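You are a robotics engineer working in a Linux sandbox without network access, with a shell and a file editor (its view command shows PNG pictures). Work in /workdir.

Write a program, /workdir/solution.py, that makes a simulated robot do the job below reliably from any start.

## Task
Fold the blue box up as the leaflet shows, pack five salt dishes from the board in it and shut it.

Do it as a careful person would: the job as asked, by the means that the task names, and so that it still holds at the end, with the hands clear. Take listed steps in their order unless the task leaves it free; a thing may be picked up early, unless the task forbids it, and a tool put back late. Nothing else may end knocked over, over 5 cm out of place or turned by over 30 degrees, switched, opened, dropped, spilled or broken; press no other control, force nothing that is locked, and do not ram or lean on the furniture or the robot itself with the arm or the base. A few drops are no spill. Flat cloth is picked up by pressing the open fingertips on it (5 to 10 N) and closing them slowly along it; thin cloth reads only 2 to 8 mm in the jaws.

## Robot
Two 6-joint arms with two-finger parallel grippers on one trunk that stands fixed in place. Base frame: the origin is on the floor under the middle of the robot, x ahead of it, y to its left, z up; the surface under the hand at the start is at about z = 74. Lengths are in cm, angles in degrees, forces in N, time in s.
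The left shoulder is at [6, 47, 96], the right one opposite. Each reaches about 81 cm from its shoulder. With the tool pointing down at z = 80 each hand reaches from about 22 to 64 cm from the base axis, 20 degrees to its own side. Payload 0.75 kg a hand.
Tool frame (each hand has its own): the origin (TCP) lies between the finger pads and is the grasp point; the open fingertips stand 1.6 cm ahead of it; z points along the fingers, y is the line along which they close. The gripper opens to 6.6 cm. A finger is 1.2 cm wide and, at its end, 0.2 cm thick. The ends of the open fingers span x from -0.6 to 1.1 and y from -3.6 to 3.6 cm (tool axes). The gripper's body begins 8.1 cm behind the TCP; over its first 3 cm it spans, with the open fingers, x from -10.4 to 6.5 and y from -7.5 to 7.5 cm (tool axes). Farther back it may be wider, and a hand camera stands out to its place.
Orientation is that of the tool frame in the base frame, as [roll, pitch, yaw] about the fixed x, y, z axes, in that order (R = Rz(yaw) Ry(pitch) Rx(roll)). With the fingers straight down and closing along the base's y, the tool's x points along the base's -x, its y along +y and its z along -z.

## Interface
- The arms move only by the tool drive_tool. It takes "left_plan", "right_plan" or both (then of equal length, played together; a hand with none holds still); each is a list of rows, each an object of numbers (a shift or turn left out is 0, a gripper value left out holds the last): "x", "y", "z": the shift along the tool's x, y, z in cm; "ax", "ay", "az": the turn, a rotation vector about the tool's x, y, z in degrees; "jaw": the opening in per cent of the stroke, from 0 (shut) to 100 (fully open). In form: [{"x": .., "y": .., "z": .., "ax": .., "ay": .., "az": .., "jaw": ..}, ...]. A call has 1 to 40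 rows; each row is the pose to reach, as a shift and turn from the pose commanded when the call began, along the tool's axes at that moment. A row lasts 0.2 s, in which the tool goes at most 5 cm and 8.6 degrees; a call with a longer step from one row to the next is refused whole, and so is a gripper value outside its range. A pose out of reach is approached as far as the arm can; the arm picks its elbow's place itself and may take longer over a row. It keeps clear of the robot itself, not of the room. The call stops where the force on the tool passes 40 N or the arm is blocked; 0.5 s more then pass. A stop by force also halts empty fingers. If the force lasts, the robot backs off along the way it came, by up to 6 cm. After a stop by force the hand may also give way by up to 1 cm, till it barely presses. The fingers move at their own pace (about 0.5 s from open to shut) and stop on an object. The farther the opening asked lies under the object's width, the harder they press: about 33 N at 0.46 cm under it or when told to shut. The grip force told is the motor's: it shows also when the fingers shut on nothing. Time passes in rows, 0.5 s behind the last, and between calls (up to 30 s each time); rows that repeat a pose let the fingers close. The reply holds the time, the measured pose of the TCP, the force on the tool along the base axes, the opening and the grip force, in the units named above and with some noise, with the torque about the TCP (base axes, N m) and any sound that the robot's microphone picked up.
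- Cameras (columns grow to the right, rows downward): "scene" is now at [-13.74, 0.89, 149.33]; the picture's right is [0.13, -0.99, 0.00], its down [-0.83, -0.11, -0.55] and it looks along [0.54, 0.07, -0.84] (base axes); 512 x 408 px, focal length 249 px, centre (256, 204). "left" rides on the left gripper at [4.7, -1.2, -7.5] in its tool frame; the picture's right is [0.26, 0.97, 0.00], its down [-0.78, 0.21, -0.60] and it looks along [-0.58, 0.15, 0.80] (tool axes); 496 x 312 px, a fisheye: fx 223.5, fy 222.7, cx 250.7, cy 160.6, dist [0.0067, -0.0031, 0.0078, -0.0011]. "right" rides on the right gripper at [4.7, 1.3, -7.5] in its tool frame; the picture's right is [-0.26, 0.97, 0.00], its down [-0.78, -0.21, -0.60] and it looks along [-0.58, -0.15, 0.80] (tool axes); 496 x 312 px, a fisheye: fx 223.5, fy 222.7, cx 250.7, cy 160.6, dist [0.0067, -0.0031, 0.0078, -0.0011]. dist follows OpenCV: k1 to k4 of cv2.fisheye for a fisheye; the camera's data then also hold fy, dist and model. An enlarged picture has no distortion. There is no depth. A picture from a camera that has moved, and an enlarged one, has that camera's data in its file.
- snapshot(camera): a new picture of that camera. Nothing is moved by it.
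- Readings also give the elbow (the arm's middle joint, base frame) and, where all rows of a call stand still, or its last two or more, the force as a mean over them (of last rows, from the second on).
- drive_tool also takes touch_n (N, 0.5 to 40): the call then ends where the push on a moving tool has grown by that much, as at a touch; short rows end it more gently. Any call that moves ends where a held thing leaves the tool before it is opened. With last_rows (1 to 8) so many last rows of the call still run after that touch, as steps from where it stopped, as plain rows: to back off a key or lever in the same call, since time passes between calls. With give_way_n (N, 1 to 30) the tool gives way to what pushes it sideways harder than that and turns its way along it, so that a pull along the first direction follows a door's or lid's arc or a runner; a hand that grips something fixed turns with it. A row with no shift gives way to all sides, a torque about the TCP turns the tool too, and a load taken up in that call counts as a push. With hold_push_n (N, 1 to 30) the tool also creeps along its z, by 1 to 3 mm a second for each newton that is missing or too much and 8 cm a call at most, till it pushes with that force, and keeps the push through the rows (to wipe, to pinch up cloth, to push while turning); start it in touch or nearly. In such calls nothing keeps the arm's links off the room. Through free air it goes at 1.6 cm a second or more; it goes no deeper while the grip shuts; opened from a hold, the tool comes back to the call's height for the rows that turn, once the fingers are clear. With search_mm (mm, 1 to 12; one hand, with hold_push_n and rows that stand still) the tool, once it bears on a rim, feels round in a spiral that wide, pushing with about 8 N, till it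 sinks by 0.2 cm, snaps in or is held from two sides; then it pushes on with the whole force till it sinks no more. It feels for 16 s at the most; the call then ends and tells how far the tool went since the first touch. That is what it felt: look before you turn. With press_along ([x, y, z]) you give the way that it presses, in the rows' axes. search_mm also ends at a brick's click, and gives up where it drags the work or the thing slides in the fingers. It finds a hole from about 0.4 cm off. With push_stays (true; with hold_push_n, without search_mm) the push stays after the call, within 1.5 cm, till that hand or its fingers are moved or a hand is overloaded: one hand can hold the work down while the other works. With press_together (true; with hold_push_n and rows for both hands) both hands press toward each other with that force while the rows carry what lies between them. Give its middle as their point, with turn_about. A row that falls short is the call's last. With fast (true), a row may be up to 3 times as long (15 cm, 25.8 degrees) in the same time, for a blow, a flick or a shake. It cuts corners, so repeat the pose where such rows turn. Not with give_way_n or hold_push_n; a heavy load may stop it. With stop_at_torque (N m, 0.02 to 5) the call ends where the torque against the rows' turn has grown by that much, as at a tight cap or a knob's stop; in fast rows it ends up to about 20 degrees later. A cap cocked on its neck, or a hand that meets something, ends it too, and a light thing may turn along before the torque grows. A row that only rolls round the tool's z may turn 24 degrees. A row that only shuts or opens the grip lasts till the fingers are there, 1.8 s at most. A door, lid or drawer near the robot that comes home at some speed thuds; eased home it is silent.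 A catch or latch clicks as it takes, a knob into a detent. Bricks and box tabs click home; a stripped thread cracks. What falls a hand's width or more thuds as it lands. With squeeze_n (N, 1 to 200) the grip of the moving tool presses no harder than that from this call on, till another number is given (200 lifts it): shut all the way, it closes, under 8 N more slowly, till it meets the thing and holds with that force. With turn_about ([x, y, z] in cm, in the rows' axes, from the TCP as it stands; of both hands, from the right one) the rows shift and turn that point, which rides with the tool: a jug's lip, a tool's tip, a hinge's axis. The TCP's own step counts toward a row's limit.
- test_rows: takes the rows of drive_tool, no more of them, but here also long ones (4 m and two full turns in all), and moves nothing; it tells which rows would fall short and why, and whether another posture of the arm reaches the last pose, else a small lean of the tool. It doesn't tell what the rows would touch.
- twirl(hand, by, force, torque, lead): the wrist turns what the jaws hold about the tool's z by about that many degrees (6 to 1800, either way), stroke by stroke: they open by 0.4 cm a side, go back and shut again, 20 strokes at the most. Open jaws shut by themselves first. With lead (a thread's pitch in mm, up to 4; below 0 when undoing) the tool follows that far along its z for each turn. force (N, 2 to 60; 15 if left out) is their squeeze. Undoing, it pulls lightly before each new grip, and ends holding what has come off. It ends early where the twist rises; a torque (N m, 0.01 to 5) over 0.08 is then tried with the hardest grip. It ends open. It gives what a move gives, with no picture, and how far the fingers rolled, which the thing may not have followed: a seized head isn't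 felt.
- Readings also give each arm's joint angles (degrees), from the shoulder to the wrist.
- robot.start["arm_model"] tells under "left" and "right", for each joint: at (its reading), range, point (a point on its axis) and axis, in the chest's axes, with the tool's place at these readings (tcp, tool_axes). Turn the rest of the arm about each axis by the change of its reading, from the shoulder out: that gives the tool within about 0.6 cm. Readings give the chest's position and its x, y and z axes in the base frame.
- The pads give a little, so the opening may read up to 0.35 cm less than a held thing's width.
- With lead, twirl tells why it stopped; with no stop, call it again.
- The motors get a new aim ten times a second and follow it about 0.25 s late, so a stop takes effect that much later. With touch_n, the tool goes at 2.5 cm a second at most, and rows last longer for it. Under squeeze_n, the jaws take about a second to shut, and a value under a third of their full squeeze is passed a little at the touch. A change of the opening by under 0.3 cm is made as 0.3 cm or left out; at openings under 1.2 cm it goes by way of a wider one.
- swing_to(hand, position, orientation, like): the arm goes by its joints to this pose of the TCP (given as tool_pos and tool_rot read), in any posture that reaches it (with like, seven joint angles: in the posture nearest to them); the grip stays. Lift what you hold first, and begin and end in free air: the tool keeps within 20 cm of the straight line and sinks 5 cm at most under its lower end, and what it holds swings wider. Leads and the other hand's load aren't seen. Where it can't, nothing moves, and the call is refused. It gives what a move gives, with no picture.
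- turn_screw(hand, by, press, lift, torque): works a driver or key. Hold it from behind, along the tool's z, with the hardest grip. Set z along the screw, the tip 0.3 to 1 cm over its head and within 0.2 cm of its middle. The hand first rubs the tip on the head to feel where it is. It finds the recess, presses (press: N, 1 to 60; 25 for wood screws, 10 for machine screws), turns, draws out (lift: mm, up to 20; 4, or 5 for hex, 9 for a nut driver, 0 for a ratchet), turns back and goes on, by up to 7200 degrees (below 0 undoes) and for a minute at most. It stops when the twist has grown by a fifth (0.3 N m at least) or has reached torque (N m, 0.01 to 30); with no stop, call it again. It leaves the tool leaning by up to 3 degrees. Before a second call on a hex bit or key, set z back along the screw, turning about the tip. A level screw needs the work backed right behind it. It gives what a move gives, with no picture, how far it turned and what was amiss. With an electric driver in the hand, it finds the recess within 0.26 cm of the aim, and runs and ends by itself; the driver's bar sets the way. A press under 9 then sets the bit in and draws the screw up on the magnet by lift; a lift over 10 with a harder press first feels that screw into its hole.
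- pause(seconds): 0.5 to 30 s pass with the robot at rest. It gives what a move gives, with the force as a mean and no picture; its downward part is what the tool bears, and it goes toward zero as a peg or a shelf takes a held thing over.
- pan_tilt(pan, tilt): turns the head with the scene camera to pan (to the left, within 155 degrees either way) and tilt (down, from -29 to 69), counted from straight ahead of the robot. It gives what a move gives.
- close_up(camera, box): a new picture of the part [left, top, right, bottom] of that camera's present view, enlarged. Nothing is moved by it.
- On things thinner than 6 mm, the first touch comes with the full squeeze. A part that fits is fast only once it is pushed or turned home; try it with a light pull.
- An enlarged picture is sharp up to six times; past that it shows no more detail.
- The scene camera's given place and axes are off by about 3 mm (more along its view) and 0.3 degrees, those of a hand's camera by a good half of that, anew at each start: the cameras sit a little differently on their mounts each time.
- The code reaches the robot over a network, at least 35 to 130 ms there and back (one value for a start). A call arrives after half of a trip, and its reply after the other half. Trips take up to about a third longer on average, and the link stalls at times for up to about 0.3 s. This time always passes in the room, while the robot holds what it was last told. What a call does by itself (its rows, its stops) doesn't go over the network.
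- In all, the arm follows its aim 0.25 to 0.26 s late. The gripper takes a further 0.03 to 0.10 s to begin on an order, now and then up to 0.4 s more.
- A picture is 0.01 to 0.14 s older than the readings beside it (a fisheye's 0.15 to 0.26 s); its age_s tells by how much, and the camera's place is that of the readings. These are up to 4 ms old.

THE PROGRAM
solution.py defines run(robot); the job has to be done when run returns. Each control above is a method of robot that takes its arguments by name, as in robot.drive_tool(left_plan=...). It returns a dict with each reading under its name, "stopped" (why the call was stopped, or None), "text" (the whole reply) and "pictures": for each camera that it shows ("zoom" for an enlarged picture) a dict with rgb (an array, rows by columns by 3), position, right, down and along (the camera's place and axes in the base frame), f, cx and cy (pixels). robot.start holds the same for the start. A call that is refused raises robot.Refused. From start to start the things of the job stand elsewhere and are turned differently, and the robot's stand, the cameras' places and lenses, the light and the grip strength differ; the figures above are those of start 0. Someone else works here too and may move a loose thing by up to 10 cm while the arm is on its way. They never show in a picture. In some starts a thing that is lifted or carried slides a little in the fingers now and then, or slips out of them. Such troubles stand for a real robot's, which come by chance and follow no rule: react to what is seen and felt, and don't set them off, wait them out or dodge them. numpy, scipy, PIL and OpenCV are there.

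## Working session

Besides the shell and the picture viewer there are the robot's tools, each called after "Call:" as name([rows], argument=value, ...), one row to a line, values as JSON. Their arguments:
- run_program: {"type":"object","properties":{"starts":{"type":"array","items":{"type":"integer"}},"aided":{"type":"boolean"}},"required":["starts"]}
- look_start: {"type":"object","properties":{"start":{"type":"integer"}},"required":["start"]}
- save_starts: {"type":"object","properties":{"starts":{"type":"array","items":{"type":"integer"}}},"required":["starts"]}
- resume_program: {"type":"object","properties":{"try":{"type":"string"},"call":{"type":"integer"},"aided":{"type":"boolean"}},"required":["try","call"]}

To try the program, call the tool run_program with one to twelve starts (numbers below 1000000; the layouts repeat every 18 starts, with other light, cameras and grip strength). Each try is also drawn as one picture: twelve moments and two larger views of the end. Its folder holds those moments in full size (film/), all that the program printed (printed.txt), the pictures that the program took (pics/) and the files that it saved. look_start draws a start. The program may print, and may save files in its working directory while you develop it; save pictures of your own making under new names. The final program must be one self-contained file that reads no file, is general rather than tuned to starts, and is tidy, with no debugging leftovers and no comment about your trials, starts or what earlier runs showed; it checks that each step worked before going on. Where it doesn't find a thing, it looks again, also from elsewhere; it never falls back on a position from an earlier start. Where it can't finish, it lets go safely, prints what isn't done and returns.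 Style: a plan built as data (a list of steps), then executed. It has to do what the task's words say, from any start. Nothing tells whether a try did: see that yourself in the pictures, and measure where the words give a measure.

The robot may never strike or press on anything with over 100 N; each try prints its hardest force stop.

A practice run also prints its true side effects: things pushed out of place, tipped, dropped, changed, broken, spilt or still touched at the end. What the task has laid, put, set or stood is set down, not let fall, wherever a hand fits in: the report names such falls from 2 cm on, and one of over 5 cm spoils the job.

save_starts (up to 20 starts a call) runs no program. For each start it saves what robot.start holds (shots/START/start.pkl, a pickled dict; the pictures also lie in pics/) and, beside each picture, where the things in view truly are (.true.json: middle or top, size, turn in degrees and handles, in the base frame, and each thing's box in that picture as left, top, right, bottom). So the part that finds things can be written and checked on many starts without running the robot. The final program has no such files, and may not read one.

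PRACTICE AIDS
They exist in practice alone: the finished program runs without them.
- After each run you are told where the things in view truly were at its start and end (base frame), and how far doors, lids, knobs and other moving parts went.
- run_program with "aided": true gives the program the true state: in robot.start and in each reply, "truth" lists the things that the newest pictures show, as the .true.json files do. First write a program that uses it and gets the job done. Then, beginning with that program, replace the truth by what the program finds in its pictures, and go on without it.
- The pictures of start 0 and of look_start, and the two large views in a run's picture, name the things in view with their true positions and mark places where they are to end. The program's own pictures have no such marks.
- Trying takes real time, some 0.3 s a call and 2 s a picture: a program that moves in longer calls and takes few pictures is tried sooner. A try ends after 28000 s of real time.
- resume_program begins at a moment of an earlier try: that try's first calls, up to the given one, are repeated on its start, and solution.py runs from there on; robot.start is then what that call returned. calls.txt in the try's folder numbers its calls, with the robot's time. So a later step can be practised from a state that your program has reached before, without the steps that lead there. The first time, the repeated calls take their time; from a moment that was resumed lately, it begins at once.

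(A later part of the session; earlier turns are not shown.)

```bash
cd /workdir; ls; wc -l src/* dev/*.py; cat src/a_geometry.py src/b_arm.py
```

```text
dev
old
pics
runs
shots
solution.py
src
start0
v
   100 src/a_geometry.py
   144 src/b_arm.py
   114 src/c_box.py
    62 src/c_hand.py
   263 src/d_vision.py
   156 src/e_rig.py
    73 src/e_watch.py
   192 src/f_bench.py
   103 src/f_survey.py
   456 src/g_folds.py
   100 src/h_pack.py
    94 src/i_plan.py
    17 dev/all.py
    36 dev/base0.py
    69 dev/cal1.py
    18 dev/cal2.py
    17 dev/conv.py
    40 dev/fake.py
    12 dev/fr.py
    19 dev/fr2.py
    12 dev/fr3.py
    81 dev/h2.py
   102 dev/harness.py
    32 dev/kin.py
    17 dev/kp.py
    21 dev/lib.py
    24 dev/maps.py
    21 dev/old_kink.py
     8 dev/sheet.py
    40 dev/steps1.py
   160 dev/steps2.py
    18 dev/t1.py
    17 dev/t2.py
     2 dev/t3.py
    24 dev/tools.py
    29 dev/why.py
    10 dev/x1.py
    80 dev/x_rig.py
  2783 total
import re
from collections import namedtuple
from itertools import product

import cv2
import numpy as np
from scipy.ndimage import map_coordinates
from scipy.optimize import least_squares
from scipy.spatial import ConvexHull, cKDTree
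from scipy.spatial.distance import cdist
from scipy.spatial.transform import Rotation


class Trouble(Exception):
    """A step did not work and cannot be put right."""


# ---------------------------------------------------------------- geometry (cm, degrees)

X_AXIS, Y_AXIS, Z_AXIS = np.eye(3)


def vec(*values):
    return np.array(values, float)


def unit(v):
    return v / np.maximum(np.linalg.norm(v, axis=-1, keepdims=True), 1e-12)


def sind(a):
    return np.sin(np.radians(a))


def cosd(a):
    return np.cos(np.radians(a))


def wrap(a):
    return (a + 180.0) % 360.0 - 180.0


def rot(rotvec):
    return cv2.Rodrigues(np.radians(np.asarray(rotvec, float)))[0]


def rotvec(R):
    return Rotation.from_matrix(R).as_rotvec(degrees=True)


def rot_y(a):
    c, s = cosd(a), sind(a)
    return np.array([[c, 0, s], [0, 1, 0], [-s, 0, c]])


def rot_z(a):
    c, s = cosd(a), sind(a)
    return np.array([[c, -s, 0], [s, c, 0], [0, 0, 1]])


def frame(R=np.eye(3), p=(0, 0, 0)):
    T = np.eye(4)
    T[:3, :3], T[:3, 3] = R, p
    return T


def shifted(T, by):
    return frame(T[:3, :3], T[:3, 3] + by)


def inverse(T):
    return frame(T[:3, :3].T, -T[:3, :3].T @ T[:3, 3])


def apply(T, points):
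    return np.asarray(points, float) @ T[:3, :3].T + T[:3, 3]


def nudge(six):
    """A small shift and turn as a frame."""
    return frame(rot(six[3:]), six[:3])


def about(point, turn):
    """The frame that turns by a rotation vector about a point."""
    R = rot(turn)
    return frame(R, point - R @ point)


def blend(A, B, t):
    R = A[:3, :3] @ rot(t * rotvec(A[:3, :3].T @ B[:3, :3]))
    return frame(R, (1 - t) * A[:3, 3] + t * B[:3, 3])


def apart(A, B):
    """Distance and angle between two frames."""
    c = (np.trace(A[:3, :3].T @ B[:3, :3]) - 1) / 2
    return np.linalg.norm(A[:3, 3] - B[:3, 3]), np.degrees(np.arccos(np.clip(c, -1, 1)))


# ---------------------------------------------------------------- the arms

SIDES = ("left", "right")
SIGN = {"left": 1, "right": -1}
UPPER_ARM, FOREARM, WRIST_TO_TCP = vec(6, 0, 30), 30.0, 19.97
JOINT_LOW, JOINT_HIGH = vec(-172, -100, 6, -172, -100, -172), vec(172, 68, 172, 172, 122, 172)
TIP = frame(p=(0.25, 0, 1.6))       # midway between the fingertips, in the tool frame
STROKE = 6.6
STICTION = vec(0.14, 1.2, 0.4, 0.12, 0.27, 0.15)        # by how much a moving joint trails its aim
STIFFNESS = vec(75, 460, 400, 135, 65, 18)              # of the joints, N cm per degree


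def read_pose(reply, side):
    R = Rotation.from_euler("xyz", reply[side + "_tool_rot"], degrees=True).as_matrix()
    return frame(R, reply[side + "_tool_pos"])


def camera_frame(picture):
    axes = np.c_[picture["right"], picture["down"], picture["along"]]
    return frame(Rotation.from_matrix(axes).as_matrix(), picture["position"])


class Arm:
    """One arm: its kinematics, what it was last told, and the errors of its readings."""

    def __init__(self, side, start):
        self.side, self.spin = side, -SIGN[side]
        self.shoulder = vec(*start["arm_model"][side]["point"][1]) + np.round(start["chest position"], 1)
        self.command = read_pose(start, side)
        self.camera = inverse(self.command) @ camera_frame(start["pictures"][side])
        self.offset = np.zeros(6)       # true joint angles less the readings
        self.mount = np.zeros(6)        # true place of the hand camera on its mount
        self.bias = np.zeros(6)         # further lead that the joints need, whichever way they move
        self.drag = np.zeros(6)         # and the part of it that changes with the way
        self.sense = np.zeros(6)        # the way each joint moved last
        self.read(start)
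        self.goal = self.joints         # the readings it was last sent to
        self.push = np.zeros(3)         # the force it was last told to exert
        self.opening = self.gap         # the opening it was last told

    def read(self, reply):
        self.joints = np.delete(vec(*reply[self.side + "_joint angles"]), 2)
        finer = self.solve(read_pose(reply, self.side), self.joints)
        if finer is not None and np.abs(finer - self.joints).max() < 1.0:
            self.joints = finer
        self.gap = reply[self.side + "_finger_gap"]
        self.force = vec(*reply[self.side + "_contact_force"])

    def links(self, q):
        """Elbow, wrist and tool frame at joint angles q."""
        R = rot_z(self.spin * q[0]) @ rot_y(q[1])
        elbow = self.shoulder + R @ UPPER_ARM
        R = R @ rot_y(q[2]) @ rot_z(self.spin * q[3])
        wrist = elbow + FOREARM * R[:, 2]
        R = R @ rot_y(q[4]) @ rot_z(self.spin * q[5])
        return elbow, wrist, frame(R, wrist + WRIST_TO_TCP * R[:, 2])

    def tool(self, q):
        return self.links(q)[2]

    def solve(self, T, near=None):
        """Joint angles for a tool frame, or None where it is out of reach."""
        w = T[:3, 3] - WRIST_TO_TCP * T[:3, 2] - self.shoulder
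        a, b, d = np.linalg.norm(UPPER_ARM), FOREARM, np.linalg.norm(w)
        if not abs(a - b) < d < a + b:
            return None
        heading, crank = np.degrees(np.arctan2(w[1], w[0])), np.degrees(np.arctan2(UPPER_ARM[0], UPPER_ARM[2]))
        lift = np.degrees(np.arctan2(np.hypot(w[0], w[1]), w[2]) - np.arccos((a * a + d * d - b * b) / (2 * a * d))) - crank
        bend = 180 - np.degrees(np.arccos((a * a + b * b - d * d) / (2 * a * b))) + crank
        M = (rot_z(heading) @ rot_y(lift + bend)).T @ T[:3, :3]
        roll, pitch, twist = np.degrees([np.arctan2(M[1, 2], M[0, 2]), np.arccos(np.clip(M[2, 2], -1, 1)),
                                         np.arctan2(M[2, 1], -M[2, 0])])
        if near is not None and abs(wrap(self.spin * roll - near[3])) > 90:
            roll, pitch, twist = roll + 180, -pitch, twist + 180
        return vec(self.spin * heading, lift, bend, wrap(self.spin * roll), pitch, wrap(self.spin * twist))

    def tip(self, q=None):
        """The true frame of the fingertips."""
        return self.tool((self.joints if q is None else q) + self.offset) @ TIP

    def joints_for(self, tip, near=None):
        """The readings at which the fingertips truly are in this frame."""
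        q = self.solve(tip @ inverse(TIP), near)
        return None if q is None else q - self.offset

    def eye(self, q):
        """The true frame of the hand camera at the readings q."""
        return self.tool(q + self.offset) @ self.camera @ nudge(self.mount)

    def limbs(self, q):
        """Points along the forearm."""
        elbow, wrist, _ = self.links(q)
        return np.linspace(wrist, elbow, 9)

    def ease(self, q):
        """How far the arm is from its limits and its singular postures; 0 at the limit, 1 or more when at ease."""
        span = np.linalg.norm(self.links(q)[1] - self.shoulder)
        return min((59 - span) / 2, (span - 18) / 4, (q[4] - 10) / 6, (q - JOINT_LOW).min() / 4,
                   (JOINT_HIGH - q).min() / 4)

    def resign(self):
        """Take the present posture as the one that was asked for."""
        self.command, self.sense = self.tool(self.joints), np.zeros(6)

    def give(self, q, force):
        """By how much the aims must lead for the fingertips to push with this force."""
        if not np.any(force):
            return np.zeros(6)
        slope = np.array([self.tip(q + d)[:3, 3] - self.tip(q - d)[:3, 3] for d in 0.5 * np.eye(6)])
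        return np.degrees(slope @ force) / STIFFNESS

    def lead(self, q):
        """By how much the aims must lead against friction and sag; the shoulder's share grows with the reach."""
        reach = np.linalg.norm((self.links(q)[1] - self.shoulder)[:2]) - 45
        shoulder = (0.019 * self.sense[1] - 0.027) * reach - 0.35
        return self.sense * (STICTION + self.drag) + self.bias + vec(0, shoulder, 0, 0, 0, 0)

    def aims(self, path, forces):
        """Motor aims along a path of readings."""
        aims, turned = [], self.joints
        for q, force in zip(path, forces):
            step = q - turned
            moves = (step * self.sense > 0) | (np.abs(step) > 0.08)
            self.sense = np.where(moves, np.sign(step), self.sense)
            turned = np.where(moves, q, turned)
            aims.append(q + self.lead(q) + self.give(q, force))
        self.goal = path[-1]
        return aims

    def learn(self, before, joints):
        """Take up what is left between goal and reading, in the given joints."""
        left = np.clip(self.goal - self.joints, -1.0, 1.0)
        telling = (np.abs(self.joints - before) > 0.1) | (left * self.sense > 0)
        left = left * telling * joints
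        self.bias += 0.5 * left
        self.drag = np.clip(self.drag + 0.2 * left * self.sense, -0.5 * STICTION, 0.5 * STICTION)


def hand(heading, lean=0.0, bank=0.0):
    """Fingers down, the hand camera looking toward `heading`; the fingertips lead that way by `lean`
    and to its left by `bank`."""
    return rot_z(heading) @ rot_y(-lean) @ rot((bank, 0, 0)) @ np.diag([-1.0, 1, -1])
```

```bash
cd /workdir; cat src/c_box.py src/c_hand.py
```

```text
# ---------------------------------------------------------------- the box
# Box axes: x from the front wall to the lid, y to the left, z up; the origin is on the table under the floor's middle.

CARD = 0.27
HALF_X, HALF_Y, WALL = 6.14, 13.15, 3.95
EAR_X, FRONT_EAR_END, BACK_EAR_END = 5.85, 10.78, 10.45
SIDE_TOP, TOP_END, INNER_END, TAB_END = 17.0, 10.7, 14.37, 14.67
LID_END, LID_Y, TUCK_END, WING_END = 21.25, 12.72, 24.35, 15.75
BEND_X = HALF_X + WALL


def mirrored(half):
    return half + [(x, -y) for x, y in reversed(half)]


def make_panels():
    """name: (parent, point on the crease, axis of the fold, outline on the flat blank)"""
    panels = {
        "floor": (None, (0, 0), (0, 1), mirrored([(-HALF_X, HALF_Y), (HALF_X, HALF_Y)])),
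        "front": ("floor", (-HALF_X, 0), (0, 1), mirrored([(-BEND_X, HALF_Y), (-HALF_X, HALF_Y)])),
        "top": ("front", (-BEND_X, 0), (0, 1), mirrored([(-TOP_END, 12.8), (-BEND_X, 12.8)])),
        "inner": ("top", (-TOP_END, 0), (0, 1), mirrored([(-INNER_END, 5.45), (-TAB_END, 5.6), (-TAB_END, 8.8),
                                                          (-INNER_END, 8.95), (-INNER_END, 12.5), (-TOP_END, 12.8)])),
        "back": ("floor", (HALF_X, 0), (0, -1), mirrored([(HALF_X, HALF_Y), (BEND_X, HALF_Y)])),
        "lid": ("back", (BEND_X, 0), (0, -1), mirrored([(BEND_X, LID_Y), (LID_END, LID_Y)])),
        "tuck": ("lid", (LID_END, 0), (0, -1), mirrored([(LID_END, 12.15), (TUCK_END, 11.0)])),
    }
    for side, s in SIGN.items():
        for name, parent, point, axis, outline in (
                ("side", "floor", (0, HALF_Y), (s, 0),
                 [(-EAR_X, HALF_Y), (-EAR_X, SIDE_TOP), (EAR_X, SIDE_TOP), (EAR_X, HALF_Y)]),
                ("front ear", side + " side", (-EAR_X, 15), (0, 1),
                 [(-EAR_X, 13.45), (-FRONT_EAR_END, 13.45), (-FRONT_EAR_END, 15.8), (-8.95, 16.8), (-EAR_X, 16.8)]),
                ("back ear", side + " side", (EAR_X, 15), (0, -1),
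                 [(EAR_X, 16.8), (8.5, 16.8), (BACK_EAR_END, 15.8), (BACK_EAR_END, 13.45), (EAR_X, 13.45)]),
                ("wing", "lid", (15, LID_Y), (s, 0),
                 [(10.65, LID_Y), (10.75, 13.3), (11.2, 13.95), (12.2, 14.8), (13.95, WING_END), (19.45, WING_END),
                  (20.6, LID_Y)])):
            panels[side + " " + name] = (parent, (point[0], s * point[1]), axis, [(x, s * y) for x, y in outline][::s])
    return panels


PANELS = make_panels()
CREASES = list(PANELS)[1:]
GRID = 20


def panel_masks():
    masks = np.zeros((len(PANELS), 44 * GRID, 38 * GRID), np.uint8)
    for mask, (_, _, _, outline) in zip(masks, PANELS.values()):
        corners = (np.array(outline) + (17, 19)) * GRID - 0.5
        cv2.fillPoly(mask, [np.round(corners[:, ::-1] * 16).astype(np.int32)], 1, shift=4)
    return masks.astype(bool)


PANEL_MASKS = panel_masks()


def on_panel(name, points):
    """Which of these points of the flat blank lie within a panel's outline."""
    mask = PANEL_MASKS[list(PANELS).index(name)]
    cell = np.floor(np.clip((points[:, :2] + (17, 19)) * GRID, 0, np.array(mask.shape) - 1)).astype(int)
    return mask[cell[:, 0], cell[:, 1]]


def panel_points(name):
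    """Points along a panel's outline and across its face."""
    corners = np.c_[PANELS[name][3], np.full(len(PANELS[name][3]), CARD / 2)]
    rim = [np.linspace(a, b, int(np.linalg.norm(b - a) / 0.7) + 1, endpoint=False)
           for a, b in zip(corners, np.roll(corners, -1, 0))]
    grid = np.array(list(product(np.arange(-15, 25, 1.3), np.arange(-16.9, 17, 1.3), [CARD / 2])))
    return np.concatenate(rim + [grid[on_panel(name, grid)]])


PANEL_POINTS = {name: panel_points(name) for name in PANELS}


class Box:
    """Where the box lies and how far each crease is folded."""

    def __init__(self, pose, angles=None):
        self.pose = pose
        self.angles = dict(angles or dict.fromkeys(CREASES, 0.0))

    def folded(self, angles):
        return Box(self.pose, {**self.angles, **angles})

    def frames(self):
        """For each panel, the frame that takes it from the flat blank to the room."""
        frames = {"floor": self.pose}
        for name in CREASES:
            parent, point, axis, _ = PANELS[name]
            frames[name] = frames[parent] @ about(vec(*point, CARD / 2), self.angles[name] * vec(*axis, 0))
        return frames

    def at(self, *point):
        return apply(self.pose, point)

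    def hand(self, heading, lean=0.0, bank=0.0):
        return self.pose[:3, :3] @ hand(heading, lean, bank)

    def tipped(self, name, angle):
        """The box turned about one of the floor's creases, with that panel left lying on the table."""
        _, point, axis, _ = PANELS[name]
        turn = about(vec(*point, CARD / 2), -angle * vec(*axis, 0))
        return Box(self.pose @ turn, {**self.angles, name: angle})

    def points(self, skip=()):
        """Points of all panels, and which of them belong to the panels in `skip`."""
        frames = self.frames()
        return (np.concatenate([apply(frames[name], p) for name, p in PANEL_POINTS.items()]),
                np.concatenate([np.full(len(p), name in skip) for name, p in PANEL_POINTS.items()]))


# ---------------------------------------------------------------- the hand's shape, in the fingertips' frame

def finger_section(depth, count):
    """Points across the finger on the +y side, its inner face at y = 0."""
    return [(x, y, -depth) for x in np.linspace(-0.5 - 0.37 * depth, 0.5 + 0.21 * depth, count)
            for y in (0.096 * depth, 0.15 + 0.42 * depth)]


def block(x0, x1, y0, y1, z0, z1, spacing=1.4):
    """Points on the faces of a block."""
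    low, high = vec(x0, y0, z0), vec(x1, y1, z1)
    axes = [np.linspace(a, b, int(np.ceil((b - a) / spacing)) + 1) for a, b in zip(low, high)]
    points = np.stack(np.meshgrid(*axes), -1).reshape(-1, 3)
    return points[((points == low) | (points == high)).any(1)]


def planes(points):
    return np.unique(ConvexHull(points).equations.round(6), axis=0)


def outside(solid, points):
    """How far the points are at least from a convex solid; negative inside it."""
    return (points @ solid[:, :3].T + solid[:, 3]).max(1)


FINGER = np.concatenate([finger_section(depth, 7) for depth in np.arange(0, 7, 0.12)])
FINGER_COARSE = np.concatenate([finger_section(depth, 3) for depth in np.linspace(0, 8.8, 9)])
BODY_PARTS = [block(-4, 2.6, -7.5, 7.5, -11.4, -8.8), block(2.6, 6.2, -2.8, 2.8, -11, -8.6),
              block(-11.6, -2.5, -2.2, 2.2, -15.3, -11), block(-2.8, 2.8, -3.2, 3.2, -22, -11.4, 2.0)]
BODY = np.concatenate(BODY_PARTS)
FINGER_SOLID, BODY_SOLIDS = planes(FINGER_COARSE), [planes(part) for part in BODY_PARTS]
LINK_RADIUS = 3.2


def finger(which, gap, points=FINGER):
    return (points + vec(0, gap / 2, 0)) * vec(1, which, 1)


def hand_points(gap):
    return np.r_[finger(1, gap, FINGER_COARSE), finger(-1, gap, FINGER_COARSE), BODY]


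def hand_distance(pose, gap, points):
    """How far each point is from the fingers and from the rest of a hand."""
    local = apply(inverse(pose), points)
    body = np.min([outside(solid, local) for solid in BODY_SOLIDS], 0)
    local[:, 1] = np.abs(local[:, 1]) - gap / 2
    return outside(FINGER_SOLID, local), body


def touching(box, name, spot, R, which, gap, face=-1):
    """The frame of the fingertips at which one finger, its tip over a spot of a panel, just touches the panel's
    outer (-1) or inner (1) face. R is the hand's orientation in the room."""
    panel = box.frames()[name]
    local = inverse(panel) @ frame(R)
    local[:3, 3] = vec(*spot, 0) - local[:3, 1] * which * gap / 2
    points = apply(local, finger(which, gap))
    nearest = (face * points[on_panel(name, points), 2]).min()
    local[2, 3] += (1 + face) * CARD / 2 - face * nearest
    return panel @ local
```

```bash
cd /workdir; cat src/e_rig.py src/e_watch.py
```

```text
# ---------------------------------------------------------------- moving

FREE, LOADED, PRESSING = np.ones(6), vec(0, 1, 1, 0, 0, 0), np.zeros(6)     # the joints that correct their aims
ROW_KEYS = ("x", "y", "z", "ax", "ay", "az")
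OTHER = {"left": "right", "right": "left"}

# A place on a hand's way: the fingertips' frame, the opening, the push, and the box's shape at that moment.
Way = namedtuple("Way", "pose gap force box", defaults=(np.zeros(3), None))


class Blocked(Trouble):
    """A move was stopped on its way."""


def plan_rows(arm, aims, gaps):
    """The rows for these aims, long steps split, and for each row the aim that it leads to."""
    rows, index, last = [], [], arm.command
    for k, (q, gap) in enumerate(zip(aims, gaps)):
        pose = arm.tool(q)
        distance, angle = apart(last, pose)
        count = int(max(distance / 4.7, angle / 8.2)) + 1
        for part in range(1, count + 1):
            step = inverse(arm.command) @ blend(last, pose, part / count)
            rows.append(dict(zip(ROW_KEYS, map(float, np.r_[step[:3, 3], rotvec(step[:3, :3])])),
                             jaw=float(np.clip(100 * gap / STROKE, 0, 100))))
            index.append(k)
        last = pose
    return rows, index


class Rig:
    """Both arms, moved one at a time along tracks of (readings, opening, push)."""

    def __init__(self, robot):
        self.robot = robot
        self.arms = {side: Arm(side, robot.start) for side in SIDES}
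        self.heard, self.slipped = "", False

    def take(self, reply):
        for arm in self.arms.values():
            arm.read(reply)
        self.heard += "".join(re.findall(r"heard:(.*)", reply["text"]))

    def wait(self, seconds):
        self.take(self.robot.pause(seconds=seconds))

    def drive(self, side, track, mode):
        """One call. Returns the number of the track's points that were reached."""
        arm = self.arms[side]
        path, gaps, forces = zip(*track)
        aims, before = arm.aims(path, forces), arm.joints
        rows, index = plan_rows(arm, aims, gaps)
        reply = self.robot.drive_tool(**{side + "_plan": rows})
        self.take(reply)
        short = re.search(r"out of reach.*?row (\d+)", reply["text"])
        if not reply["stopped"] and not short:
            arm.command, arm.opening, arm.push = arm.tool(aims[-1]), gaps[-1], forces[-1]
            arm.strain = aims[-1] - arm.joints - arm.lead(arm.goal)
            arm.learn(before, mode)
            return len(track)
        self.slipped = "left the tool" in (reply["stopped"] or "")
        row = short or re.search(r"row (\d+)", reply["stopped"])
        last = index[min(int(row.group(1)), len(index)) - 1] if row else len(track) - 1
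        arm.goal, arm.opening, arm.push = arm.joints, gaps[last], np.zeros(3)
        arm.command = arm.tool(arm.joints + arm.lead(arm.joints))
        if reply["stopped"]:
            for each in self.arms.values():
                each.resign()
        if short:
            raise Blocked(f"the {side} hand cannot reach its way")
        return int(np.argmin([apart(arm.tip(q), arm.tip())[0] for q in path[:last + 1]]))

    def play(self, side, track, mode, stops=2):
        """Follow a track; after a stop by force the other hand takes up its work again and the rest goes slower."""
        while track:
            done = self.drive(side, track[:34], mode)
            stopped, track = done < len(track[:34]), track[done:]
            if stopped:
                other = self.arms[OTHER[side]]
                self.drive(OTHER[side], [(other.goal, other.opening, share * other.push) for share in (0.3, 0.7, 1)],
                           PRESSING)
                stops -= 0.3 if self.slipped else 1
                if stops < 0:
                    raise Blocked(f"the {side} hand meets too much force")
                starts = [self.arms[side].goal] + [point[0] for point in track]
                track = [(q, *point[1:]) for start, point in zip(starts, track)
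                         for q in ((start + point[0]) / 2, point[0])]

    def track(self, side, ways, speed):
        arm = self.arms[side]
        last, q, track = Way(arm.tip(arm.goal), arm.opening, arm.push), arm.goal, []
        for way in ways:
            distance, angle = apart(last.pose, way.pose)
            seconds = max(distance / speed, angle / 25, abs(way.gap - last.gap) / 8,
                          np.linalg.norm(way.force - last.force) / 20)
            for t in np.linspace(0, 1, max(1, int(np.ceil(seconds / 0.2))) + 1)[1:]:
                q = arm.joints_for(blend(last.pose, way.pose, t))
                if q is None:
                    raise Blocked(f"the {side} hand cannot reach its way")
                track.append((q, last.gap + t * (way.gap - last.gap), last.force + t * (way.force - last.force)))
            last = way
        return track

    def go(self, side, ways, speed=10.0, mode=FREE, settle=0, dwell=0):
        """Move straight from way to way; returns by how much the fingertips miss the last one."""
        arm, track = self.arms[side], self.track(side, ways, speed)
        self.play(side, track + track[-1:] * dwell, mode)
        for _ in range(settle):
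            if apart(arm.tip(), ways[-1].pose)[0] > 0.1:
                self.play(side, track[-1:], mode)
        return arm.tip()[:3, 3] - ways[-1].pose[:3, 3]


# ---------------------------------------------------------------- keeping clear

PLATE_EDGE, PLATE_TOP = 17.5, 83.3      # the plate that the arms stand on
AMPLE = 1.5                             # clearance that counts as enough


def arm_cloud(arm, ways):
    """What an arm takes up along its ways: points of the hand and of the forearm's axis."""
    return (np.concatenate([apply(way.pose, hand_points(way.gap)) for way in ways]),
            np.concatenate([arm.limbs(arm.joints_for(way.pose)) for way in ways]))


def clearance(arm, ways, table, things, other=None, touched=(), needed=-np.inf):
    """The least room that an arm has along its ways, in cm, its ease counted in; ends early once below `needed`.
    `things` are points to keep off, `other` is the other arm's cloud; the fingers may meet the `touched` panels."""
    least = AMPLE
    postures = [arm.joints_for(way.pose) for way in ways]
    if any(q is None for q in postures):
        return -np.inf
    least = min(least, AMPLE * min(arm.ease(q) for q in postures))
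    for way, q in zip(ways, postures):
        if least < needed:
            break
        limbs, points = arm.limbs(q), apply(way.pose, hand_points(way.gap))
        middle = apply(way.pose, (0, 0, -10))
        rooms = [np.maximum(points[:, 0] - PLATE_EDGE, points[:, 2] - PLATE_TOP).min() - 0.7,
                 points[-len(BODY):, 2].min() - table]
        cloud = things if other is None else np.r_[things, other[0]]
        near = cloud[np.linalg.norm(cloud - middle, axis=1) < 16]
        if len(near):
            rooms.append(np.min(hand_distance(way.pose, way.gap, near)))
        if other is not None:
            rooms.append(np.min(hand_distance(way.pose, way.gap, other[1])) - LINK_RADIUS)
            rooms.append(cdist(limbs, other[1]).min() - 2 * LINK_RADIUS)
        rooms.append(cdist(limbs, cloud[::3]).min() - LINK_RADIUS)
        if way.box is not None:
            card, meant = way.box.points(touched)
            fingers, body = hand_distance(way.pose, way.gap, card)
            rooms += [body.min(), fingers[~meant].min() + (0.0 if not touched else 0.2 if "floor" == touched[0] else 1.0)]
        least = min(least, *rooms)
    return least


# ---------------------------------------------------------------- looking

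class Watcher(Rig):
    """The arms with what the cameras tell of the table."""

    def __init__(self, robot):
        super().__init__(robot)
        self.table, self.box, self.board, self.leaflet = 74.0, None, None, None
        self.loose, self.packed = [], []        # dishes on the table or the board, and dishes in the box's axes
        self.things = np.zeros((1, 3))          # points of all that the hands and the box must keep off
        self.scene_error = np.zeros(6)
        self.scene = self.scene_view(robot.start["pictures"]["scene"])

    def note(self, *what):
        pass

    def check(self, side):
        pass

    def scene_view(self, picture):
        return View(picture, camera_frame(picture) @ nudge(self.scene_error))

    def overview(self):
        self.scene = self.scene_view(self.robot.snapshot(camera="scene")["pictures"]["scene"])
        return self.scene

    def zoom(self, points, margin=3.0):
        """An enlarged picture from the scene camera that holds these points."""
        pixels, size = self.scene.project(points), vec(*self.scene.rgb.shape[1::-1])
        border = margin * self.scene.focal[0] / np.linalg.norm(np.mean(points, 0) - self.scene.pose[:3, 3])
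        half = size / 2 * np.clip(((np.ptp(pixels, axis=0) + 2 * border) / size).max(), 1 / 6, 1)
        middle = np.clip((pixels.min(0) + pixels.max(0)) / 2, half, size - half)
        part = [int(v) for v in np.r_[middle - half, middle + half]]
        return self.scene_view(self.robot.close_up(camera="scene", box=part)["pictures"]["zoom"])

    def hand_view(self, side):
        self.wait(0.5)
        arm = self.arms[side]
        return View(self.robot.snapshot(camera=side)["pictures"][side], arm.eye(arm.joints))

    def take_stock(self, without=None):
        dishes = [dish for dish in self.loose if dish is not without] + [self.box.at(*dish) for dish in self.packed]
        self.things = np.concatenate([apply(self.board, BOARD_POINTS), apply(self.leaflet, LEAFLET_POINTS)]
                                     + [dish + DISH_POINTS for dish in dishes])

    def dishes_in(self, view):
        """The dishes that a view shows, each on the level of what it stands on."""
        dishes = []
        for outline in dish_blobs(view):
            dish = dish_at(view, outline, self.board[2, 3])
            if dish is not None and np.any(np.abs(apply(inverse(self.board), dish)[:2]) > BOARD_SIZE[:2] / 2):
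                dish = dish_at(view, outline, self.table + CARD / 2)
            if dish is not None:
                dishes.append(dish)
        return dishes

    def count_dishes(self):
        """See which dishes are in the box and where the others stand."""
        around = np.r_[apply(self.board, BOARD_POINTS), self.box.at(0, HALF_Y, 0)[None], self.box.at(0, -HALF_Y, 0)[None]]
        for margin in (7, 18):
            dishes = self.dishes_in(self.zoom(around, margin))
            if len(dishes) == DISH_COUNT:
                break
        local = [apply(inverse(self.box.pose), dish) for dish in dishes]
        inside = [abs(x) < HALF_X and abs(y) < HALF_Y for x, y, _ in local]
        self.packed = [dish for dish, packed in zip(local, inside) if packed]
        self.loose = [dish for dish, packed in zip(dishes, inside) if not packed]
        self.take_stock()

    def look(self, expect=None):
        pass
```

```bash
cd /workdir; cat src/f_bench.py src/f_survey.py
```

```text
# ---------------------------------------------------------------- the work bench

# A piece of work for one hand: the ways in, through the work and out again, and the panels that it may touch.
Stroke = namedtuple("Stroke", "enter work leave touched")
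ROOMY = 1.0         # a posture with this clearance is taken without a further search


def all_ways(stroke):
    return stroke.enter + stroke.work + stroke.leave


def flipped(stroke, turn):
    """The same stroke with the hand turned about its fingers."""
    def flip(ways):
        return [way._replace(pose=way.pose @ frame(rot_z(turn))) for way in ways]

    return Stroke(flip(stroke.enter), flip(stroke.work), flip(stroke.leave), stroke.touched)


class Moved(Trouble):
    """A thing is no longer where the step was planned for."""


class Cramped(Trouble):
    """A hand has no room for its work where the box is now."""


class Bench(Watcher):
    """Hands that find their way among the things on the table."""

    def __init__(self, robot):
        super().__init__(robot)
        self.holding = dict.fromkeys(SIDES)     # the way at which a hand presses on the card

    def here(self, side):
        arm = self.arms[side]
        return Way(arm.tip(arm.goal), arm.opening)

    def room(self, side, ways, other=None, touched=(), needed=-np.inf):
        return clearance(self.arms[side], ways, self.table, self.things, other, touched, needed)

    def choose(self, side, make, variants, other=None, enough=ROOMY, least=-0.3):
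        """The first variant whose stroke has room enough, else the one with the most."""
        best = (least, None)
        for variant in variants:
            stroke = make(*variant)
            room = self.room(side, all_ways(stroke), other, stroke.touched, best[0])
            if room > best[0]:
                best = room, variant
            if room >= enough:
                break
        if best[1] is None:
            raise Cramped(f"the {side} hand has no room for its work")
        self.note(side, make.__name__, best)
        return best[1]

    def above(self, way, height=7.0):
        """The same way with the lower fingertip lifted to a height over the table."""
        lowest = way.pose[2, 3] - abs(way.pose[2, 1]) * way.gap / 2
        return Way(shifted(way.pose, max(1.0, self.table + height - lowest) * Z_AXIS), way.gap, box=way.box)

    def route(self, side, goal):
        """The roomiest of some routes through the air, with its clearance."""
        arm, start = self.arms[side], self.here(side)
        q0, q1 = arm.goal, arm.joints_for(goal.pose)
        other = arm_cloud(self.arms[OTHER[side]], [self.here(OTHER[side])])
        count = int(max(apart(start.pose, goal.pose)[0] / 2.5, np.abs(q1 - q0).max() / 8)) + 3
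        best = (-np.inf, None)
        for lift, straight in product((0, 4, 9, 15), (1, 0)):
            ways = []
            for t in np.linspace(0, 1, count + 1)[1:]:
                pose = arm.tip(q0 + t * (q1 - q0))
                line = start.pose[:3, 3] + t * (goal.pose[:3, 3] - start.pose[:3, 3])
                rise = lift * min(1, 4 * t, 4 - 4 * t) * Z_AXIS
                ways.append(Way(shifted(pose, straight * (line - pose[:3, 3]) + rise), goal.gap, box=self.box))
            room = self.room(side, ways[:-1], other, needed=best[0])
            if room > best[0]:
                best = room, ways
            if room >= ROOMY:
                break
        return best

    def travel(self, side, goal):
        self.let_go(side)
        room, ways = self.route(side, goal)
        if room < 0.3 and not self.holding[OTHER[side]]:
            self.park(OTHER[side])
            room, ways = self.route(side, goal)
        if room < -0.3:
            raise Cramped(f"the {side} hand finds no way through")
        self.go(side, ways, speed=14)

    def approach(self, side, goal):
        """Travel, and see that the box is still in its place."""
        planned = self.box.pose
        self.travel(side, goal)
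        self.look()
        distance, angle = apart(planned, self.box.pose)
        if distance > 1.2 or angle > 5:
            raise Moved("the box keeps moving")

    def park(self, side):
        """Take a hand out of the way, and out of the scene camera's view of the box."""
        s = SIGN[side]
        goal = Way(frame(hand(-30 * s), (36, 48 * s, self.table + 17)), self.arms[side].opening)
        if apart(self.here(side).pose, goal.pose)[0] > 1:
            self.let_go(side)
            self.go(side, self.route(side, goal)[1], speed=14)

    def park_both(self):
        for side in reversed(SIDES):
            self.park(side)

    # -------------------------------------------- holding the card down

    def pressing(self, x, y, heading, lean, bank, gap, boxes, touched, z=CARD):
        """Fingertips on the card that lies on the table, while the box takes the given shapes."""
        pose = frame(self.box.hand(heading, lean, bank), self.box.at(x, y, z))
        pose = shifted(pose, (pose[2, 3] - apply(pose, hand_points(gap))[:, 2].min()) * Z_AXIS)
        down = Way(pose, gap, box=self.box)
        return Stroke([self.above(down), self.above(down, z + 1.0)], [down._replace(box=box) for box in boxes], [], touched)

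    def press(self, side, stroke, force):
        other = arm_cloud(self.arms[OTHER[side]], [self.here(OTHER[side])])
        if self.room(side, [way._replace(box=None) for way in stroke.enter], other) < ROOMY:
            self.park(OTHER[side])
        self.approach(side, stroke.enter[0])
        self.go(side, stroke.enter[1:], settle=1)
        down = stroke.work[0]
        self.go(side, [down, Way(down.pose, down.gap, -force * Z_AXIS)], speed=2, mode=PRESSING)
        self.holding[side] = stroke

    def let_go(self, side):
        stroke, self.holding[side] = self.holding[side], None
        if stroke:
            self.go(side, stroke.enter[::-1], speed=12, mode=PRESSING)

    def bearing(self, side, point):
        """The way from an arm's shoulder to a point, in degrees from the box's x."""
        way = (point - self.arms[side].shoulder) @ self.box.pose[:3, :3]
        return np.degrees(np.arctan2(way[1], way[0]))

    def hold_for(self, worker, stroke, spots, panels=(), force=15.0):
        """Let the other hand hold the card down at the first of the spots that leaves room for the stroke."""
        side, touched = OTHER[worker], ("floor", *panels)
        other = arm_cloud(self.arms[worker], all_ways(stroke)[::2] + stroke.work[-1:])
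        boxes = [way.box for way in stroke.work[::-4]]
        now = self.holding[side]
        if now and now.touched == touched and min(
                np.linalg.norm(now.work[0].pose[:3, 3] - self.box.at(*spot, CARD)) for spot in spots) < 1.5:
            if self.room(side, [now.work[0]._replace(box=box) for box in boxes], other, touched) >= 0.7 * ROOMY:
                return

        def holder(gap, spot, turn, lean):
            return self.pressing(*spot, self.bearing(side, self.box.at(*spot, 0)) + turn, lean, 0, gap, boxes, touched)

        variant = self.choose(side, holder, product((STROKE, 3.5), spots, (0, 25, -25, 50, -50), (12, 24, 30, 36, 42, 0)), other)
        self.let_go(worker)
        self.press(side, holder(*variant), force)

    # -------------------------------------------- folding with one finger

    def finger_way(self, box, name, spot, R, which, gap=STROKE, off=0.0):
        """One finger at a panel's outer face, or `off` from it, and above the table."""
        pose = shifted(touching(box, name, spot, R, which, gap), -off * box.frames()[name][:3, 2])
        lowest = apply(pose, finger(which, gap)[:14])[:, 2].min()
        return Way(shifted(pose, max(0.0, self.table + 0.2 - lowest) * Z_AXIS), gap, box=box)

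    def begin(self, side, make, variant, speed=10.0):
        """Bring a hand to the start of its work, by a last look from close above it."""
        self.approach(side, make(*variant).enter[0])
        stroke = make(*variant)
        self.go(side, stroke.enter, speed=speed, settle=1)
        return stroke

    def perform(self, side, make, variant, wait, speed=4.0):
        stroke = self.begin(side, make, variant)
        self.go(side, stroke.work, speed=speed, mode=LOADED)
        self.wait(wait)
        self.check(side)
        self.go(side, stroke.leave, speed=8, mode=LOADED)

    def retreat(self, side):
        """Let go of whatever a hand has, and draw it back along its fingers and up."""
        if self.holding[side]:
            return self.let_go(side)
        arm = self.arms[side]
        now = Way(arm.tip(), min(STROKE, arm.gap + 1.2))
        arm.goal = arm.joints
        back = Way(now.pose @ frame(p=(0, 0, -4)), now.gap)
        ways = [way for way in (now, back, self.above(back, 12)) if self.room(side, [way]) > -0.5]
        self.go(side, ways or [now], speed=6, mode=PRESSING)
# ---------------------------------------------------------------- finding the things

# Postures from which a hand camera looks at the flat blank: place from its middle, heading, lean and bank.
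VIEWPOINTS = {
    "right": [((0, 0, 14), 0, 0, 0), ((2, -6, 11), 60, 25, 0), ((2, -8, 9), 100, 30, 0), ((3, 0, 9), 130, 0, 0),
              ((0, 5, 9), -50, 0, 0), ((0, 0, 9), 20, 0, -25), ((2, -10, 9), 20, 10, 30)],
    "left": [((0, 16, 14), -60, 20, 0), ((0, 12, 10), -100, 25, 15), ((0, 12, 10), -20, 20, -25),
             ((0, 14, 10), -130, 10, 25), ((0, 8, 9), -65, 35, 0)],
}


# Where the box is best for some steps (x, y, yaw), how readily each is given up, and the room needed around it.
Place = namedtuple("Place", "pose leeway margin")


class Surveyor(Bench):
    """Finds the things, and a free place for the box."""

    def scene_shot(self):
        view = self.zoom(self.box.points()[0])
        given = view.pose @ inverse(nudge(self.scene_error))
        return None, given, view, locate_camera(self.box, view, (16, 10, 6, 4, 3))

    def hand_shots(self, side):
        """Pictures of the blank from those viewpoints that the arm has room for, drawn toward its shoulder."""
        arm, middle = self.arms[side], self.box.pose[:3, 3]
        homeward = unit((arm.shoulder - middle) * (1, 1, 0))
        for place, *posture in VIEWPOINTS[side]:
            ways = [Way(frame(hand(*posture), middle + place + back * homeward), STROKE) for back in range(0, 19, 3)]
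            way = next((way for way in ways if self.room(side, [way]) >= ROOMY), None)
            if way:
                self.travel(side, way)
                view = self.hand_view(side)
                match = locate_camera(self.box, view)
                if match:
                    yield side, arm.joints, view, match
        self.park(side)

    def find_blank_and_calibrate(self):
        """Find the flat blank, and from pictures of it the errors of the cameras' places and the joints' readings."""
        self.park_both()
        for _ in range(4):
            self.box = find_blank(self.overview(), self.table)
            if self.box is None:
                self.scene = self.scene_view(self.robot.pan_tilt(pan=-10, tilt=54)["pictures"]["scene"])
                continue
            first = self.scene_shot()
            shots = [shot for side in SIDES for shot in self.hand_shots(side)]
            last = self.scene_shot()
            seen = [[shot[0] for shot in shots].count(side) for side in SIDES]
            if not first[3] or not last[3] or min(seen) < 3:
                continue
            corners = self.box.points()[0][::20]
            if np.abs(last[2].project(corners) - last[2].project(corners, first[2].pose)).max() > 3:
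                continue
            self.box, misfits = calibrate(self.box, self.arms, self.scene_error, shots + [last])
            self.table = self.box.pose[2, 3]
            self.note("calibrated", seen, misfits, self.box.pose[:3, 3], self.scene_error)
            if np.median(misfits) < 3:
                self.overview()
                return
        raise Trouble("the flat blank was not found")

    def survey(self):
        """Find the leaflet, the dishes and their board."""
        self.leaflet = find_leaflet(self.zoom(block(40, 80, -52, 28, self.table, self.table, 50), 0), self.table)
        for y in (14, 34, -6):
            view = self.zoom(block(24, 68, y - 22, y + 22, self.table, self.table, 50), 0)
            dishes = [dish_at(view, outline, self.table + BOARD_SIZE[2]) for outline in dish_blobs(view)]
            self.loose = [dish for dish in dishes if dish is not None]
            if len(self.loose) >= DISH_COUNT:
                self.board = find_board(view, self.table, self.loose)
                return self.take_stock()
        raise Trouble("the dishes were not found")

    # -------------------------------------------- moving the box

    def way_to(self, place):
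        """Poses that take the box past the other things to the free place nearest to a wished one."""
        rim = apply(inverse(self.box.pose), self.box.points()[0])[::2]
        board = cKDTree(np.concatenate([apply(self.board, BOARD_POINTS)] + [dish + DISH_POINTS for dish in self.loose])[:, :2])

        def room(pose):
            points = apply(pose, rim)
            x, y, z = apply(inverse(self.leaflet), points).T
            return min(board.query(points[:, :2])[0].min() - place.margin,
                       np.maximum(LEAFLET_SLOPE * z - x, np.abs(y) - LEAFLET_WIDTH / 2).min() - 0.7,
                       points[rim[:, 2] > 3, 0].min(initial=np.inf) - PLATE_EDGE - 0.5)

        start, least = self.box.pose, min(room(self.box.pose), 0.0) - 0.3
        offsets = np.array(list(product(np.arange(-6, 6.1, 0.5), np.arange(-16, 0.1, 0.5), range(-20, 21, 4))))
        for x, y, yaw in offsets[np.argsort(((offsets / place.leeway) ** 2).sum(1))] + place.pose:
            goal = frame(rot_z(yaw), (x, y, self.table))
            if room(goal) < 0:
                continue
            for detour in (0, 2, 4, 7, 10):
                poses = [shifted(blend(start, goal, t), -detour * min(1, 4 * t, 4 - 4 * t) * Y_AXIS)
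                         for t in np.linspace(0, 1, 13)]
                if all(room(pose) > least for pose in poses[1:]):
                    return poses
        raise Trouble("there is no free place for the box")
```

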